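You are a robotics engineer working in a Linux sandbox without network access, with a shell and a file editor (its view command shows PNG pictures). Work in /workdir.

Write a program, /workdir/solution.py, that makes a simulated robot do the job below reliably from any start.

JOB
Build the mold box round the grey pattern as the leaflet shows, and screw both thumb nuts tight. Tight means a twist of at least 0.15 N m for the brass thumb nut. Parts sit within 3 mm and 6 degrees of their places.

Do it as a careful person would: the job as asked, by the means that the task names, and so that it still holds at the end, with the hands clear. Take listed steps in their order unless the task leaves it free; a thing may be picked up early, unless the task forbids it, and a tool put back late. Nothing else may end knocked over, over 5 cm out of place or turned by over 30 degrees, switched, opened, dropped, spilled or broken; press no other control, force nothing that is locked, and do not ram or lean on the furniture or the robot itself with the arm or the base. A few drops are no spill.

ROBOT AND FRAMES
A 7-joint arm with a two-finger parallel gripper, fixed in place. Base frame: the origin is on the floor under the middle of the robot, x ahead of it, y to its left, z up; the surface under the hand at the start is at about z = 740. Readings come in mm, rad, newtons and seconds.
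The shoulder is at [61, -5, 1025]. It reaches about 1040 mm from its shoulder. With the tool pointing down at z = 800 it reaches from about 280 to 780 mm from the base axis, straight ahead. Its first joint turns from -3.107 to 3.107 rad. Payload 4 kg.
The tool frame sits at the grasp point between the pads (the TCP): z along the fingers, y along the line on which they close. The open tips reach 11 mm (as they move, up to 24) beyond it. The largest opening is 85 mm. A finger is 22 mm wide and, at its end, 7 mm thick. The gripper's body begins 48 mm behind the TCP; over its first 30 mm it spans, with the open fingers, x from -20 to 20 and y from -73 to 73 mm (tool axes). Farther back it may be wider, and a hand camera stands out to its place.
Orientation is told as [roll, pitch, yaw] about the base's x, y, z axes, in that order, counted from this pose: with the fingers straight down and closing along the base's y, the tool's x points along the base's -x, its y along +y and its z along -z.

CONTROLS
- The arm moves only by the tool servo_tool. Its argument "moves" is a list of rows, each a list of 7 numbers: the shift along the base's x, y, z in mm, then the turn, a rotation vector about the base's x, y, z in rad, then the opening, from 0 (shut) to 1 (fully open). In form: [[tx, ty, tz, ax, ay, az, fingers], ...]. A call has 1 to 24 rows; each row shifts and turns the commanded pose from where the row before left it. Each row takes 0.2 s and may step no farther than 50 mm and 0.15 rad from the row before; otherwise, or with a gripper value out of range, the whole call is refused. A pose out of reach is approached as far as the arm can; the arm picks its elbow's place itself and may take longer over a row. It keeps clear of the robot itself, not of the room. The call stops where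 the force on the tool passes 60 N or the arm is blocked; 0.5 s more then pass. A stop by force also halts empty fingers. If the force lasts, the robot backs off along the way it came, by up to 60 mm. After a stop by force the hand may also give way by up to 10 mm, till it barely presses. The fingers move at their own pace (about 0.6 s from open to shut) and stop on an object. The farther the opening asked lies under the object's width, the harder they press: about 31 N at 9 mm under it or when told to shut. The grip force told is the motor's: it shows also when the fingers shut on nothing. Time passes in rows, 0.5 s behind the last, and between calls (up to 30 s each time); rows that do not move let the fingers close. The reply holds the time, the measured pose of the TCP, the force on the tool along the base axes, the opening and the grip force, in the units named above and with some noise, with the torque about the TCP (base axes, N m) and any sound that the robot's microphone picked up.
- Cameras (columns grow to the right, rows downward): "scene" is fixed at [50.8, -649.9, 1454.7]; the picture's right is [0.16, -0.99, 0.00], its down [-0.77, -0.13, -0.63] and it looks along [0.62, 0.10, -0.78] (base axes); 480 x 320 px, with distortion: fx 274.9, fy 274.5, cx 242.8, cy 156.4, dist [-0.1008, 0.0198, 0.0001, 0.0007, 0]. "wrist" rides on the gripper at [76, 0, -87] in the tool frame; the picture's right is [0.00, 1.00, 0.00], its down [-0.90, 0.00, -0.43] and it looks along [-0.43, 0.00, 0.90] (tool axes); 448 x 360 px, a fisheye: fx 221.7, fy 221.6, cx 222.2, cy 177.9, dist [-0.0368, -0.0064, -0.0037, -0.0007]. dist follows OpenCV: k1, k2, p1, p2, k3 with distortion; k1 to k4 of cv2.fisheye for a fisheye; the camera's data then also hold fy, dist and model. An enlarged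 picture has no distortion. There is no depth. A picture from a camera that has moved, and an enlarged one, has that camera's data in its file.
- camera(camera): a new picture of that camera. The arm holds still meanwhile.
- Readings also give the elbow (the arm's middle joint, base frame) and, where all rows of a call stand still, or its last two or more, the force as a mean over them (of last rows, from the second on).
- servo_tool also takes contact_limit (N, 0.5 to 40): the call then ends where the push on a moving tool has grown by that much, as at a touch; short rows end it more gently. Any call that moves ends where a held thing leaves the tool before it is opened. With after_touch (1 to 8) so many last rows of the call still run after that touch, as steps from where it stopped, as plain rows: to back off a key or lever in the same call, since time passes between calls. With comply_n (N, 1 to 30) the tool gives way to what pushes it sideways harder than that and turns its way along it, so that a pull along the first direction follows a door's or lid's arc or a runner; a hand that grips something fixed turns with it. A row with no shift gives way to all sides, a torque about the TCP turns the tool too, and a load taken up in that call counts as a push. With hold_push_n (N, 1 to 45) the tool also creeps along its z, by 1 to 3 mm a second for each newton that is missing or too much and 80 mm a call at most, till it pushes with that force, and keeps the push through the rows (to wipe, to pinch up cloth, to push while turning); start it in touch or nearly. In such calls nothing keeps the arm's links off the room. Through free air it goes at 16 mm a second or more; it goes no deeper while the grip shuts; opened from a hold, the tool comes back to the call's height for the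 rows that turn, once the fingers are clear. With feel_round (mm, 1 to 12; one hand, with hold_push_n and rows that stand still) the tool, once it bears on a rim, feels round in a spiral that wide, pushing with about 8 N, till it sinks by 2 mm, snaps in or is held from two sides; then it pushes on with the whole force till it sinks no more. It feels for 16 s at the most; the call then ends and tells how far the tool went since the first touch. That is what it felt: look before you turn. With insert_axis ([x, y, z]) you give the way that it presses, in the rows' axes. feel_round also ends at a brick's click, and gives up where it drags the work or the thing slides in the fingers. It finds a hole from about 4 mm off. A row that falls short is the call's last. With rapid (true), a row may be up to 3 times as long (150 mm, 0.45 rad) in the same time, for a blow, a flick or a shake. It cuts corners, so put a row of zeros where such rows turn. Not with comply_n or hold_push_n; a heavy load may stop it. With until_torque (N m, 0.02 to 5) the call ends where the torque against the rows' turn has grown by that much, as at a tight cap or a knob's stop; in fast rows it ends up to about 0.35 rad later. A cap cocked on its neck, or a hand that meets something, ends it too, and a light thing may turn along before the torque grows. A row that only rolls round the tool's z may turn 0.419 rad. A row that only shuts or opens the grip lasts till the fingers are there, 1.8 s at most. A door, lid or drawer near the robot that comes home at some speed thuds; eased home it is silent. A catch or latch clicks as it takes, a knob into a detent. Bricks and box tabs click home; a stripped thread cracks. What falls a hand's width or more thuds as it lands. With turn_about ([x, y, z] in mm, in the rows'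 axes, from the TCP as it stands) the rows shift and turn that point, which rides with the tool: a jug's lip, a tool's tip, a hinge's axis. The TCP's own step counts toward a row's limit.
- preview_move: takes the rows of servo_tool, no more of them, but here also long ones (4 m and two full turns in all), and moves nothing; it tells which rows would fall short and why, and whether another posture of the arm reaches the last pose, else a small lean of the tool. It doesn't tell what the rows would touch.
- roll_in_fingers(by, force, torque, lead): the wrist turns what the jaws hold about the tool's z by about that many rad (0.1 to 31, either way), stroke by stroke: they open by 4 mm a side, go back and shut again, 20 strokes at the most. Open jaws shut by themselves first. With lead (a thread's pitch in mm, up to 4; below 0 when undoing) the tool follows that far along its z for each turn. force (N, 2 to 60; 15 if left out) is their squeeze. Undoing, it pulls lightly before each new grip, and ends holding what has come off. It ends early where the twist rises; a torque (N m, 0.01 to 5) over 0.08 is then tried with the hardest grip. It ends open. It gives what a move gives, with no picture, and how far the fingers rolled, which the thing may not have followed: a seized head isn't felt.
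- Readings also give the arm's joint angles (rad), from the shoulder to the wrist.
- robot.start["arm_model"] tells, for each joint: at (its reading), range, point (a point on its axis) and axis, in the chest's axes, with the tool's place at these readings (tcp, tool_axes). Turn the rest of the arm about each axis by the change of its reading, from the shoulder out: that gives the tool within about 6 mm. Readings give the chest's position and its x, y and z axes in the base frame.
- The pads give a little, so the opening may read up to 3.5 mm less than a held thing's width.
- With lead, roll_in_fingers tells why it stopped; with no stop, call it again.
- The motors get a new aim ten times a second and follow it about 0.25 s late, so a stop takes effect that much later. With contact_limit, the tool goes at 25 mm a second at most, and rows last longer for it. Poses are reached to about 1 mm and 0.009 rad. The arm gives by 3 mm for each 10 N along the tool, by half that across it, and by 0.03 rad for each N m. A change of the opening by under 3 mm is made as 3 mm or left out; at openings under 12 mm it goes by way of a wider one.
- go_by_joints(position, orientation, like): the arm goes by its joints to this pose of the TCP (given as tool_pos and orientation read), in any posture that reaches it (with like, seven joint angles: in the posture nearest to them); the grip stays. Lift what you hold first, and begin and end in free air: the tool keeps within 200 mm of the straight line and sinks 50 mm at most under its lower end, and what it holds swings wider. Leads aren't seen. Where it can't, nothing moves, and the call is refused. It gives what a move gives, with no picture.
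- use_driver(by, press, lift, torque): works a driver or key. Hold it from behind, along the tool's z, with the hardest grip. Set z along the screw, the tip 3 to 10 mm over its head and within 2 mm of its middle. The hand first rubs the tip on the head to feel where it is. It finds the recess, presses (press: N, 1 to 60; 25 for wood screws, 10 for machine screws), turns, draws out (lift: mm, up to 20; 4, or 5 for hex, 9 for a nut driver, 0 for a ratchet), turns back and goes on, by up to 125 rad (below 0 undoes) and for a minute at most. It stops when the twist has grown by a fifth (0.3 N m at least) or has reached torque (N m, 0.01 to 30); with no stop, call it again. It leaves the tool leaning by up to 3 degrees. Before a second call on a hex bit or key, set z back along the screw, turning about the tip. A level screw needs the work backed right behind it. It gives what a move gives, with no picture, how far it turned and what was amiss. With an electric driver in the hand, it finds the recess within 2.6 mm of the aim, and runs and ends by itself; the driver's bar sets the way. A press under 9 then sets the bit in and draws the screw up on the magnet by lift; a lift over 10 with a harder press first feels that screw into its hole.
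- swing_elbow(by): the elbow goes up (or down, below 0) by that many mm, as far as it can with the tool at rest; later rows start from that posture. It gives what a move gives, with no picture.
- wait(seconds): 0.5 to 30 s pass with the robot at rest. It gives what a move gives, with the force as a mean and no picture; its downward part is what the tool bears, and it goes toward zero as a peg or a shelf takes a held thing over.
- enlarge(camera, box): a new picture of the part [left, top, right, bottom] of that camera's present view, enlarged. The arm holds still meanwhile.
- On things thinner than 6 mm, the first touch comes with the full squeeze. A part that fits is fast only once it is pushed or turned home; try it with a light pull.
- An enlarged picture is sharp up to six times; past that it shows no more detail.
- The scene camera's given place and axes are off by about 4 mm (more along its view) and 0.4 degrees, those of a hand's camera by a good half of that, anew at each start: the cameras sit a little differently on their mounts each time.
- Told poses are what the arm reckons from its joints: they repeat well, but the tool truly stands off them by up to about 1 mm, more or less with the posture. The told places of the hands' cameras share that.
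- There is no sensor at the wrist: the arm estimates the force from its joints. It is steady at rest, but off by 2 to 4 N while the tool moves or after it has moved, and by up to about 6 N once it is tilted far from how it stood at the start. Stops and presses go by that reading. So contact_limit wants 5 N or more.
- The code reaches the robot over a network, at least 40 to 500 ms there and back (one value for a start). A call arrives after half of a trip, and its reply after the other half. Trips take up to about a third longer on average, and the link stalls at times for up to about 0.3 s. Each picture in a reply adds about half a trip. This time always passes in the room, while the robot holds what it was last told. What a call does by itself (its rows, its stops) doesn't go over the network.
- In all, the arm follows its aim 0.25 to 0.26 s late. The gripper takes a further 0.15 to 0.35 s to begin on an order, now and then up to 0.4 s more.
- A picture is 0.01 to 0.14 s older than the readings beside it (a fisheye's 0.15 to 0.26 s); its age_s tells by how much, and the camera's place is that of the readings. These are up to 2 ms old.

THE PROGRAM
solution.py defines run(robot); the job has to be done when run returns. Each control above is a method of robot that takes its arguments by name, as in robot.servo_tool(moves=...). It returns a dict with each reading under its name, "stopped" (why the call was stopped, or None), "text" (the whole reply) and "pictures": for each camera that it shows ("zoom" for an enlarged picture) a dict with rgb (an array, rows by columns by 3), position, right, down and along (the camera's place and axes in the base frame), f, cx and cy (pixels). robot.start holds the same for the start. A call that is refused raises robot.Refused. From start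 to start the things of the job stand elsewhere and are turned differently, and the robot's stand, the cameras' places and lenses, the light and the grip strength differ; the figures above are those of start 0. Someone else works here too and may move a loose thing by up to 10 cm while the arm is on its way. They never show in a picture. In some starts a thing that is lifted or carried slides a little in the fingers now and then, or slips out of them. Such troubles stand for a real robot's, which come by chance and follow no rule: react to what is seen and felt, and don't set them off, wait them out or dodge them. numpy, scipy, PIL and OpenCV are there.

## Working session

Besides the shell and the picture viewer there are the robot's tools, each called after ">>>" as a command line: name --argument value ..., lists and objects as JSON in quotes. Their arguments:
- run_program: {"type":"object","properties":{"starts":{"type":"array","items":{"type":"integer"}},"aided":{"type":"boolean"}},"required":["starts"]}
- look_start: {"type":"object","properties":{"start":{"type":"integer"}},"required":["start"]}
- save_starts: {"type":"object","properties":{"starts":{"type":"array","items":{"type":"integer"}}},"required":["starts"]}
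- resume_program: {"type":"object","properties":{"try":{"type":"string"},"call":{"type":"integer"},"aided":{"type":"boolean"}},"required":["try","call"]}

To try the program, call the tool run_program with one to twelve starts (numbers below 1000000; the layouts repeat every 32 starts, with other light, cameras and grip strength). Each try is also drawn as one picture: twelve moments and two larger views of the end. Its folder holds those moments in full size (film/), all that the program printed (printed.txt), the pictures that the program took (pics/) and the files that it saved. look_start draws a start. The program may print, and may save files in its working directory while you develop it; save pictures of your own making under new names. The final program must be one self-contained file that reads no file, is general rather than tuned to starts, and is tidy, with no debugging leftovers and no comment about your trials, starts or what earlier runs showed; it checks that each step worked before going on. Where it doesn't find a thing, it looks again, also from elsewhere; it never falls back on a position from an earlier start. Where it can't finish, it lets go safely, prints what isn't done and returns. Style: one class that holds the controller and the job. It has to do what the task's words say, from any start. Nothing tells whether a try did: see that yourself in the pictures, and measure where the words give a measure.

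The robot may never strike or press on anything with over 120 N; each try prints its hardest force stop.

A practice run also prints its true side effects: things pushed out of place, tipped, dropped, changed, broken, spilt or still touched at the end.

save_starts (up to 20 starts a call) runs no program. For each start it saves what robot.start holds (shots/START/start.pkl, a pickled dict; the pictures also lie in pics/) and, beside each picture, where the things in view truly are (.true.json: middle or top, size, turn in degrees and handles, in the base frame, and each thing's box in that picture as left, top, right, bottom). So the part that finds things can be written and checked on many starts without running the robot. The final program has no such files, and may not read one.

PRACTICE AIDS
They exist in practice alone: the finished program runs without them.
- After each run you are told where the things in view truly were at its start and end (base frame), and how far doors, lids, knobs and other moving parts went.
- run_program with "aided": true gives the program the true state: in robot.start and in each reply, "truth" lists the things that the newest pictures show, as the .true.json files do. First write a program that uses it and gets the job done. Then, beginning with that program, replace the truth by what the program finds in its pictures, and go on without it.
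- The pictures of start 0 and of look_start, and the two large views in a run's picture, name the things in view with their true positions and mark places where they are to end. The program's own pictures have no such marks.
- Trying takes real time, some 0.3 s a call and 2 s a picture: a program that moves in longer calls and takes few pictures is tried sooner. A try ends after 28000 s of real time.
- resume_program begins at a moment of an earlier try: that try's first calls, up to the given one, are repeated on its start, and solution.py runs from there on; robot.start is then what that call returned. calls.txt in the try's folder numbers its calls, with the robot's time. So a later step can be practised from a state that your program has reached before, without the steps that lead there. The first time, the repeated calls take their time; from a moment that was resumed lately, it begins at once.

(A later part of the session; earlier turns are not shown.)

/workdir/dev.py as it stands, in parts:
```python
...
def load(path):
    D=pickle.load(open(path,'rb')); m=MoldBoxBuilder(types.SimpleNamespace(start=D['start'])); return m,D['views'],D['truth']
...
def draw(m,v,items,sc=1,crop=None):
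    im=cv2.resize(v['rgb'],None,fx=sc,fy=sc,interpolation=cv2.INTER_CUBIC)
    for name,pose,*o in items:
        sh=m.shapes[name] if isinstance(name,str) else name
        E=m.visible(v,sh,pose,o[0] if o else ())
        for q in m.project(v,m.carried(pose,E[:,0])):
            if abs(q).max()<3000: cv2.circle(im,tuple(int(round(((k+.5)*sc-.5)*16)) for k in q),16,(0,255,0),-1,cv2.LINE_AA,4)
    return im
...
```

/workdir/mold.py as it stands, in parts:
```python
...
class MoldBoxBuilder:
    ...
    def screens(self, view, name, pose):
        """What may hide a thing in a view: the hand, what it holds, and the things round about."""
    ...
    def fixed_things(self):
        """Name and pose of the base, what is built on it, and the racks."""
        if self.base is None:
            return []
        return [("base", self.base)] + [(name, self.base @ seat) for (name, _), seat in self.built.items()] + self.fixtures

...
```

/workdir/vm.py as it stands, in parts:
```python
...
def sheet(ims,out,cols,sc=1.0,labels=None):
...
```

```bash
cd /workdir && cut -c1-250 runs/012_start1/log.txt | sed -n 70,140p | grep -v "examine failed\|best_fit"; sed -n 178,192p runs/012_start1/calls.txt | cut -c1-300; cat dev.py vm.py
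```

```text
 225   587 survey {'pattern': [[270.0, -402.0], [592.0, -667.0], [781.0, -457.0]], 'blue wall': [[600.0, -304.0], [645.0, -350.0]], 'orange wall': [[373.0, -565.0], [330.0, -609.0]], 'bar': [[340.0, -683.0], [316.0, -667.0], [375.0, -707.0]], 'nut': 
 250   664 survey {'pattern': [[789.0, -137.0], [721.0, -123.0], [264.0, -413.0]], 'blue wall': [[647.0, -347.0], [601.0, -303.0]], 'orange wall': [[330.0, -609.0], [373.0, -565.0]], 'bar': [[340.0, -683.0], [376.0, -708.0]], 'nut': [[627.0, -232.0],
 278   750 survey {'pattern': [[793.0, -132.0], [269.0, -405.0], [525.0, -713.0]], 'blue wall': [[599.0, -304.0], [646.0, -349.0]], 'orange wall': [[373.0, -566.0], [328.0, -608.0]], 'bar': [[340.0, -683.0], [320.0, -670.0], [166.0, -169.0]], 'nut': 
 292   812 !!! recover the pattern is nowhere to be seen
 294   816 === build pattern 22:24:55
 301   830   <servo_tool {}> stopped in row 6: the arm was blocked (hand on something outside); the commanded pose is n [652.9, -697.5, 906.2] [-5.7, 6.2, 3.3]
 303   835   <servo_tool {}> stopped in row 4: the arm was blocked (hand on something outside); the commanded pose is n [653.4, -701.9, 917.4] [-3.5, 0.3, 4.8]
 305   839   <servo_tool {}> stopped in row 4: the arm was blocked (hand on something outside); the commanded pose is n [652.0, -704.4, 919.0] [-2.1, 0.9, 4.1]
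 306   843 !!! recover the arm did not get to where it should
 308   846 === build pattern 22:25:12
 329   882 survey {'pattern': [[262.0, -410.0], [590.0, -669.0], [519.0, -719.0]], 'blue wall': [[646.0, -349.0], [600.0, -303.0]], 'orange wall': [[373.0, -565.0], [329.0, -609.0]], 'bar': [[340.0, -683.0], [318.0, -668.0], [49.0, -285.0]], 'nut': [
 357   965 survey {'pattern': [[789.0, -137.0], [263.0, -413.0], [538.0, -776.0]], 'blue wall': [[649.0, -346.0], [600.0, -303.0]], 'orange wall': [[331.0, -610.0], [373.0, -565.0]], 'bar': [[340.0, -683.0], [367.0, -701.0], [402.0, -725.0]], 'nut': 
 386  1058 survey {'pattern': [[270.0, -404.0], [524.0, -714.0], [12.0, -310.0]], 'blue wall': [[599.0, -305.0], [646.0, -349.0]], 'orange wall': [[373.0, -565.0], [329.0, -609.0]], 'bar': [[340.0, -683.0], [318.0, -668.0], [165.0, -170.0]], 'nut': [
 400  1120 !!! recover the pattern is nowhere to be seen
 402  1124 === build pattern 22:28:54
 409  1134   <servo_tool {}> stopped in row 5: the force on the tool passed its limit at 73 N (the readings are from af [809.8, -547.8, 916.3] [-4.8, 3.3, 5.9]
 411  1139   <servo_tool {}> stopped in row 3: the force on the tool passed its limit at 72 N (the readings are from af [814.2, -560.6, 933.5] [-5.0, 2.0, 6.9]
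 413  1142   <servo_tool {}> stopped in row 3: the force on the tool passed its limit at 84 N (the readings are from af [816.5, -574.2, 944.9] [-3.9, 2.0, 6.0]
 414  1146 !!! recover the arm did not get to where it should
178 492.9 s enlarge
179 497.2 s servo_tool
180 497.7 s enlarge
181 499.7 s servo_tool
182 501.3 s servo_tool
183 506.4 s servo_tool
184 508.0 s servo_tool
185 508.5 s enlarge
186 513.6 s servo_tool
187 515.3 s servo_tool
188 517.0 s servo_tool
189 520.3 s servo_tool
190 522.2 s servo_tool
191 524.5 s servo_tool
192 526.4 s servo_tool
import pickle,glob,time,sys,types
from mold import *
from vm import sheet
np.set_printoptions(precision=2,suppress=True,linewidth=200)
def load(path):
    D=pickle.load(open(path,'rb')); m=MoldBoxBuilder(types.SimpleNamespace(start=D['start'])); return m,D['views'],D['truth']
SETS=sorted(glob.glob('runs/01[01]_start*/views.pkl'),key=lambda p:int(p.split('start')[1].split('/')[0]))
def draw(m,v,items,sc=1,crop=None):
    im=cv2.resize(v['rgb'],None,fx=sc,fy=sc,interpolation=cv2.INTER_CUBIC)
    for name,pose,*o in items:
        sh=m.shapes[name] if isinstance(name,str) else name
        E=m.visible(v,sh,pose,o[0] if o else ())
        for q in m.project(v,m.carried(pose,E[:,0])):
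            if abs(q).max()<3000: cv2.circle(im,tuple(int(round(((k+.5)*sc-.5)*16)) for k in q),16,(0,255,0),-1,cv2.LINE_AA,4)
    return im
def truth(m,T,n):
    o=[]
    for t in T:
        if all(w in t['name'] for w in n.split()):
            p=np.array(t['centre'])
            if n=='base': p[2]=765
            if n=='board': p[2]=749
            o.append((m.pose(p,m.turn(UP*np.radians(t['yaw']))),t['tilt']))
    return o
def ready(p):
    m,V,T=load(p); m.mount=pickle.load(open('cal.pkl','rb'))[p]
    for v in V:
        if v['name']!='fish': v['eye']=m.eye(v['tool'])
    B=truth(m,T,'base')[0][0]; v=[v for v in V if v['name']=='base'][0]
    r=m.chroma(v)[1].reshape(-1,2); r=r[(r.sum(1)>.12)]; m.cast=np.median(r,0)-.15
    b=[w for w,_ in truth(m,T,'blue wall')]; o=b[0][:3,1]*np.sign(b[0][:3,1]@B[:3,3]); l=np.cross(UP,o)
    c=(b[0][:3,3]+b[1][:3,3])/2-l*190-o*2.5; c[2]=749
    m.board=m.pose(c,b[0][:3,:3])
    return m,V,T
_ready=ready
def ready(p):
    m,V,T=_ready(p)
    for v in V: v['held']=None
    m.base=truth(m,T,'base')[0][0]
    return m,V,T
import sys,pickle,cv2,numpy as np
def sheet(ims,out,cols,sc=1.0,labels=None):
    T=[]
    for k,i in enumerate(ims):
        i=cv2.resize(np.ascontiguousarray(i),None,fx=sc,fy=sc,interpolation=cv2.INTER_AREA if sc<1 else cv2.INTER_CUBIC)
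        if labels: cv2.putText(i,str(labels[k]),(2,12),0,.42,(255,0,255),1,cv2.LINE_AA)
        T.append(i)
    h=max(t.shape[0] for t in T); w=max(t.shape[1] for t in T)
    M=np.zeros((h*-(-len(T)//cols),w*cols,3),np.uint8)
    for k,t in enumerate(T): M[k//cols*h:k//cols*h+t.shape[0],k%cols*w:k%cols*w+t.shape[1]]=t
    cv2.imwrite(out,M[...,::-1])
if __name__=='__main__':
    D=pickle.load(open(sys.argv[1],'rb')); V=D['views'] if isinstance(D,dict) else D
    sheet([v['rgb'] for v in V],'/tmp/a.png',int(sys.argv[2]),float(sys.argv[3]),[f"{k} {v['name']}" for k,v in enumerate(V)])
```

```bash
cd /workdir && cut -c1-220 runs/012_start5/log.txt | sed -n 60,110p; cut -c1-200 runs/012_start9/log.txt | sed -n 150,200p | grep -v "contact_limit\|feel_round"
```

```text
 150   249 base 53 [ 395.11 -507.51] 44.83 0.86
 158   259 align 4 [ 0.04  0.21 -0.54] 7.1 mrad roll 1.78 stretch -155
 159   261 lower True [ 0.44  0.41 -1.14]
 165   269 base 55 [ 394.94 -507.94] 44.90 0.82
 165   269 base 56 [ 395.01 -507.88] 44.91 0.80
 165   269 inspect blue wall 0 56 [-0.4  0.4 -0.2] t0.2 y-0.0 0.72
 165   269 === build blue wall 22:17:44
 177   285 survey {'pattern': [[303.0, -343.0], [156.0, -519.0], [-26.0, -319.0]], 'blue wall': [[372.0, -484.0]], 'orange wall': [[260.0, -681.0], [302.0, -635.0], [582.0, -427.0]], 'bar': [[436.0, -642.0], [25.0, -310.
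 181   316 best_fit blue wall [63, 64] [ 364.1 -478.1  771.8] t1.3 y45.0 0.46
 181   316 examine failed blue wall 64 [ 372. -484.  771.]
 187   324 best_fit blue wall [66, 67] [ 363.9 -477.9  771.5] t0.9 y45.2 0.49
 187   324 examine failed blue wall 67 [ 367. -481.  771.]
 199   340 survey {'pattern': [[303.0, -343.0], [156.0, -519.0], [-26.0, -319.0]], 'blue wall': [[365.0, -478.0], [305.0, -436.0]], 'orange wall': [[303.0, -635.0], [259.0, -679.0]], 'bar': [[436.0, -642.0], [459.0, -625
 203   370 best_fit blue wall [74, 75] [ 363.7 -478.   770.9] t1.3 y45.2 0.44
 203   370 examine failed blue wall 75 [ 365. -478.  771.]
 209   379 best_fit blue wall [77, 78] [ 364.4 -478.8  772.8] t2.2 y45.0 0.44
 209   379 examine failed blue wall 78 [ 377. -472.  771.]
 211   382 examine failed blue wall 79 [ 305. -436.  771.]
 224   400 survey {'pattern': [[303.0, -343.0], [156.0, -519.0], [-26.0, -319.0]], 'blue wall': [[370.0, -487.0]], 'orange wall': [[259.0, -678.0], [302.0, -635.0]], 'bar': [[436.0, -641.0], [416.0, -655.0], [459.0, -625
 228   430 best_fit blue wall [86, 87] [ 368.5 -473.5  771.9] t0.9 y44.7 0.50
 228   430 examine failed blue wall 87 [ 370. -487.  771.]
 234   439 best_fit blue wall [89, 90] [ 368.7 -473.7  771.9] t1.1 y44.8 0.51
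 234   439 plan [ 368.3 -473.3  800.2] t1.1 y-135.2 roll 1.78 stretch -170 (18, np.False_) grip [-0.   0.  28.3] t0.0 y180.0 0.1s
 236   442 !!! recover the blue wall is no longer where it was
 238   446 === build blue wall 22:20:40
 242   451 best_fit blue wall [92, 93] [ 363.9 -478.5  771.7] t1.6 y45.0 0.51
 242   451 plan [ 363.5 -477.9  800. ] t1.6 y-135.0 roll 1.79 stretch -171 (18, np.False_) grip [-0.   0.  28.3] t0.0 y-180.0 0.1s
 244   454 !!! recover the blue wall is no longer where it was
 246   457 === build blue wall 22:20:47
 250   463 best_fit blue wall [95, 96] [ 364.8 -478.4  771.8] t1.8 y44.8 0.45
 250   463 examine failed blue wall 96 [ 364. -479.  772.]
 256   471 best_fit blue wall [98, 99] [ 363.8 -477.8  771. ] t1.4 y45.2 0.55
 256   471 !!! recover there is no room to grip the blue wall
 258   475 === build blue wall 22:20:58
 262   479 best_fit blue wall [100, 101] [ 363.9 -478.1  771.2] t1.2 y45.1 0.55
 262   479 plan [ 363.6 -477.6  799.5] t1.2 y-134.9 roll 1.79 stretch -169 (18, np.False_) grip [-0.  -0.  28.3] t0.0 y-180.0 0.1s
 264   483 !!! recover the blue wall is no longer where it was
 266   486 === build blue wall 22:21:05
 270   491 best_fit blue wall [103, 104] [ 364.1 -477.9  771.3] t1.5 y45.0 0.50
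 270   491 plan [ 363.7 -477.3  799.6] t1.5 y-135.0 roll 1.79 stretch -171 (18, np.False_) grip [ 0.   0.  28.3] t0.0 y-180.0 0.1s
 272   495 !!! recover the blue wall is no longer where it was
 362   724 grip 114 [-2.5  0.  17.3] t3.9 y-90.0 ax [68.  4.] 0.64
 362   724 base 113 [ 462.98 -436.7 ] 44.72 0.70
 365   727 grip 116 [-1.4  0.  16.2] t1.7 y-90.0 ax [29.  6.] 0.73
 365   727 base 115 [ 462.66 -436.51] 44.75 0.82
 373   739 align 4 [ 0.09 -1.24  3.05] 6.6 mrad roll 3.05 stretch -131
 378   779 lower False [ 0.69 -2.34 13.55]
 382   781 grip 118 [-1.1  0.  15.8] t2.1 y-90.0 ax [35.  8.] 0.73
 382   781 base 117 [ 462.94 -436.64] 44.71 0.67
 385   785 grip 120 [-0.9  0.  15.6] t1.8 y-90.0 ax [31.  6.] 0.78
 385   785 base 119 [ 462.69 -436.38] 44.72 0.78
 393   796 align 4 [ 0.69 -0.49  3.39] 0.7 mrad roll 3.05 stretch -133
 398   836 lower False [-5.51  0.91 14.19]
 399   836 !!! recover the nut does not go in
 399   836 set_down
 404   850 set down at [ 506.6 -312.9  795.7] t1.7 y89.6
 404   850 === build nut 22:29:03
 408   857 best_fit nut [121, 122] [ 507.6 -312.1  756.5] t0.6 y-0.3 0.84
 408   857 plan [ 507.8 -312.1  776.8] t0.6 y-105.3 roll 1.91 stretch -184 (41, np.False_) grip [ 0.   0.  20.3] t0.0 y-105.0 0.1s
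 414   870 picked w 28.1 [-0.2  0.  20.1] t0.2 y-105.1
 417   874 grip 125 [-0.5  0.  19.8] t0.4 y-105.2 ax [ 4. -6.] 0.76
 417   874 base 124 [ 463.16 -436.84] 44.69 0.70
 420   877 grip 127 [-0.5  0.  19.5] t0.4 y-105.2 ax [ 4. -6.] 0.78
 420   877 base 126 [ 462.94 -436.76] 44.70 0.78
 428   888 align 4 [ 1.37 -0.65  3.35] 8.7 mrad roll 3.06 stretch -123
 433   927 lower False [ 1.57 -1.85  9.75]
 437   930 grip 129 [-3.7  0.  18.5] t3.6 y-105.1 ax [64. -2.] 0.54
 437   930 base 128 [ 463.03 -436.79] 44.66 0.68
 440   934 grip 131 [-3.5  0.  18.1] t4.1 y-105.1 ax [72.  0.] 0.61
 440   934 base 130 [ 463.07 -436.74] 44.64 0.78
 446   942 align 3 [ 0.08 -0.04  1.24] 3.3 mrad roll 3.05 stretch -142
 451   977 lower False [-8.92  3.76 11.74]
```

```bash
cd /workdir
cat > rv.py <<'E'
"""dev: restore a logged view"""
import pickle,glob,types,sys
from mold import *
from vm import sheet
from dev import draw
np.set_printoptions(precision=2,suppress=True,linewidth=200)
_c={}
def get(run,n):
    run=run if run.startswith('runs') else 'runs/'+run
    if run not in _c:
        f=(glob.glob(run+'/start.pkl') or glob.glob(run+'/state_*.pkl'))[0]
        _c[run]=MoldBoxBuilder(types.SimpleNamespace(start=pickle.load(open(f,'rb'))['start']))
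    m=_c[run]; D=pickle.load(open('%s/v%03d.pkl'%(run,n),'rb')); m.__dict__.update(D['state']); return m,D['view']
def over(m,v,sc=1,extra=()):
    items=[(n,p,m.screens(v,n,p)) for n,p in m.fixed_things()+list(extra)]
    if v['held']: items.append((v['held'][0],v['tool']@v['held'][1],m.screens(v,v['held'][0],v['tool']@v['held'][1])))
    return draw(m,v,items,sc)
def ps(P): return None if P is None else '%s t%.1f y%.1f'%(P[:3,3].round(2),np.degrees(np.arccos(np.clip(P[2,2],-1,1))),np.degrees(np.arctan2(P[1,0],P[0,0])))
if __name__=='__main__':
    run=sys.argv[1]; ims=[]; L=[]
    for a in sys.argv[4:]:
        m,v=get(run,int(a.rstrip('r'))); ims.append(v['rgb'] if a.endswith('r') else over(m,v)); L.append(a)
    sheet(ims,'/tmp/a.png',int(sys.argv[2]),float(sys.argv[3]),L)
E
python rv.py 012_start9 3 1 92 93 17 47 48 26; sed -n 245,275p parts/20_see.py; sed -n 1,14p parts/30_find.py
```

```text
            for axes, height in ways:
                pose = self.pose(self.onto(plan, centre, height)[0], axes)
                edges, skin = self.visible(plan, shape, pose), self.visible(plan, shape, pose, key="skin")
                pixels, across = self.normals(plan, pose, edges[::len(edges) // 120 + 1])
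                bins, weights = self.sorted_by_direction(across)
                inner = self.project(plan, self.carried(pose, skin[::len(skin) // 30 + 1, 0]))
                (u, v), (i, j) = (np.clip(p.round().astype(int) - span // 2, 0, len(like) - span).T
                                  for p in (pixels, inner))
                merits.append(np.tensordot(weights, windows[bins, v, u], 1) * (0.2 + 0.8 * windows[8, j, i].mean(0)))
            merits = np.array(merits, np.float32)
            best = merits.max(0)
            for v, u in np.argwhere((best == cv2.dilate(best, np.ones((5, 5)))) & (best > 0.2)):
                for k in np.argsort(-merits[:, v, u])[:3]:
                    point = self.onto(plan, (corner + [u, v])[None], ways[k][1])[0]
                    found.append((merits[k, v, u], self.pose(point, ways[k][0])))
        return sorted(found, key=lambda item: -item[0])

    def slack(self, name):
        """How far a thing at rest may be off a rough pose."""
        return [3, 3, 3, 0.12, 0.12, 0.08] if name in ("nut", "cone", "pattern") else [3, 3, 0.7, 0.02, 0.01, 0.05]

    def spot(self, view, name, middle, within, thorough=False):
        """The poses, fitted to one view, at which a thing may lie near a point, with their merits, the best first."""
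        tried, found = [], []
        for _, pose in self.match(view, name, self.attitudes(name, thorough), middle, within):
            if len(tried) == 14:
                break
            if self.vacant(name, pose) and sum(np.linalg.norm(pose[:3, 3] - p) < 12 for p in tried) < 3 + 7 * thorough:
                tried.append(pose[:3, 3])
                found.append(self.fit([view], name, pose, self.slack(name)))
        return sorted(found, key=lambda item: -item[1])

    # ------------------------------------------------------------------ what stands where

    def fixed_things(self):
        """Name and pose of the base, what is built on it, and the racks."""
        if self.base is None:
            return []
        return [("base", self.base)] + [(name, self.base @ seat) for (name, _), seat in self.built.items()] + self.fixtures

    def rack_under(self, name, pose):
        """The rack in which a wall at this pose stands, as a list of one or none."""
        racked = "wall" in name and pose[2, 2] > 0.9 and abs(pose[2, 3] - self.table - BOARD - 22) < 4
        return [("rack", self.shifted(pose, -UP * 19))] * bool(racked)
```

View /tmp/a.png

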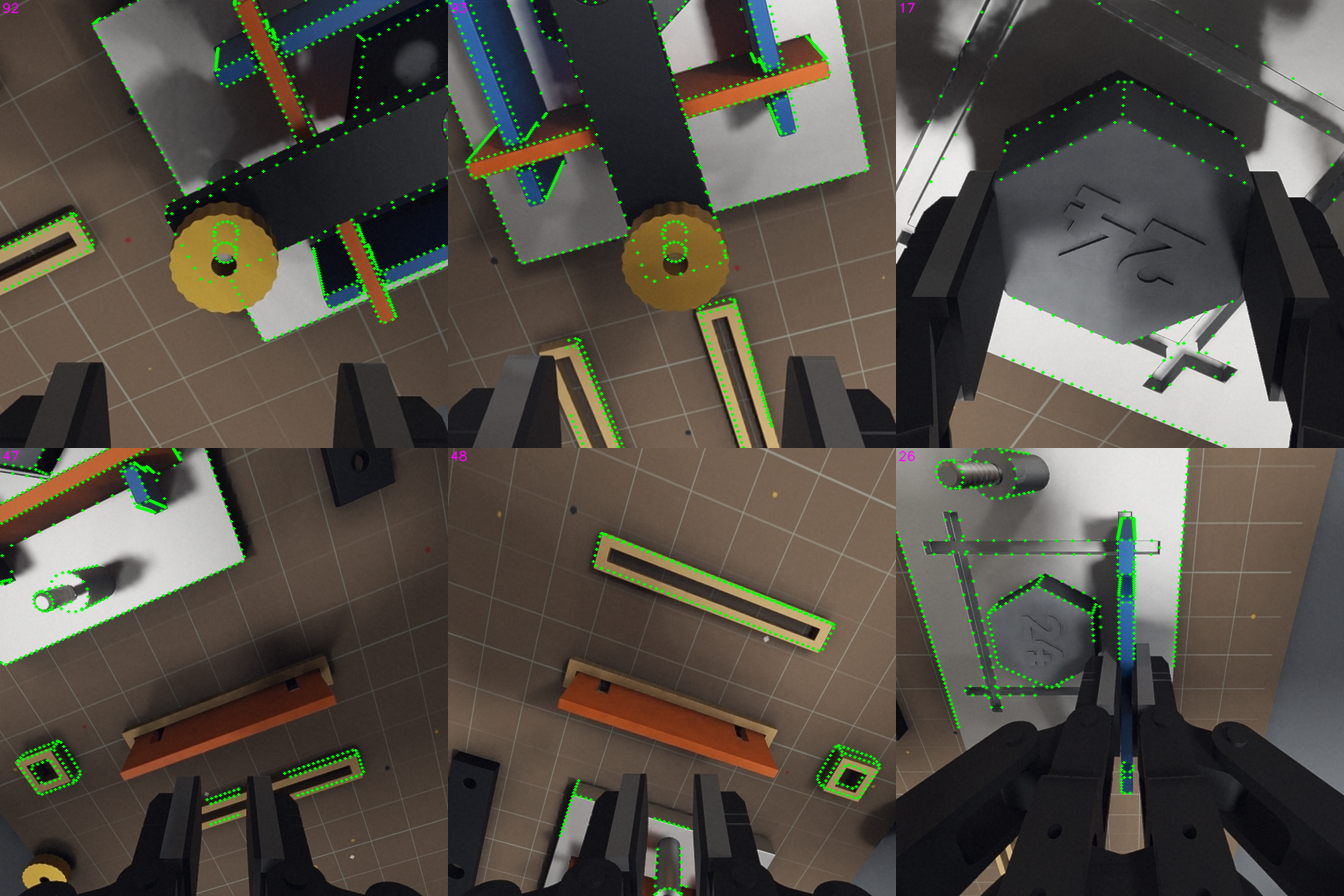

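```bash
cd /workdir && cat ed.py && python - <<'E'
import json,glob
f=glob.glob('shots/0/pics/*wrist*.true.json')[0]
d=json.load(open(f)); print(d if isinstance(d,dict) and len(str(d))<900 else (d[:3] if isinstance(d,list) else list(d.items())[:1]))
E
python rv.py 012_start4 3 1 77r 79r 80r; cp /tmp/a.png /tmp/b.png; python rv.py 012_start5 3 0.9 31 32r 33r 55r 56r 79r
```

```text
def sub(f,*pairs):
    f='/workdir/parts/'+f if '/' not in f else f
    s=open(f).read()
    for a,b in zip(pairs[::2],pairs[1::2]):
        assert a in s,(f,a); s=s.replace(a,b)
    open(f,'w').write(s)
def cut(f,a,b,new):
    f='/workdir/parts/'+f
    s=open(f).read(); i=s.index(a); j=s.index(b,i+1) if b else len(s)
    open(f,'w').write(s[:i]+new+s[j:])
[('time_s', 0.0)]
```

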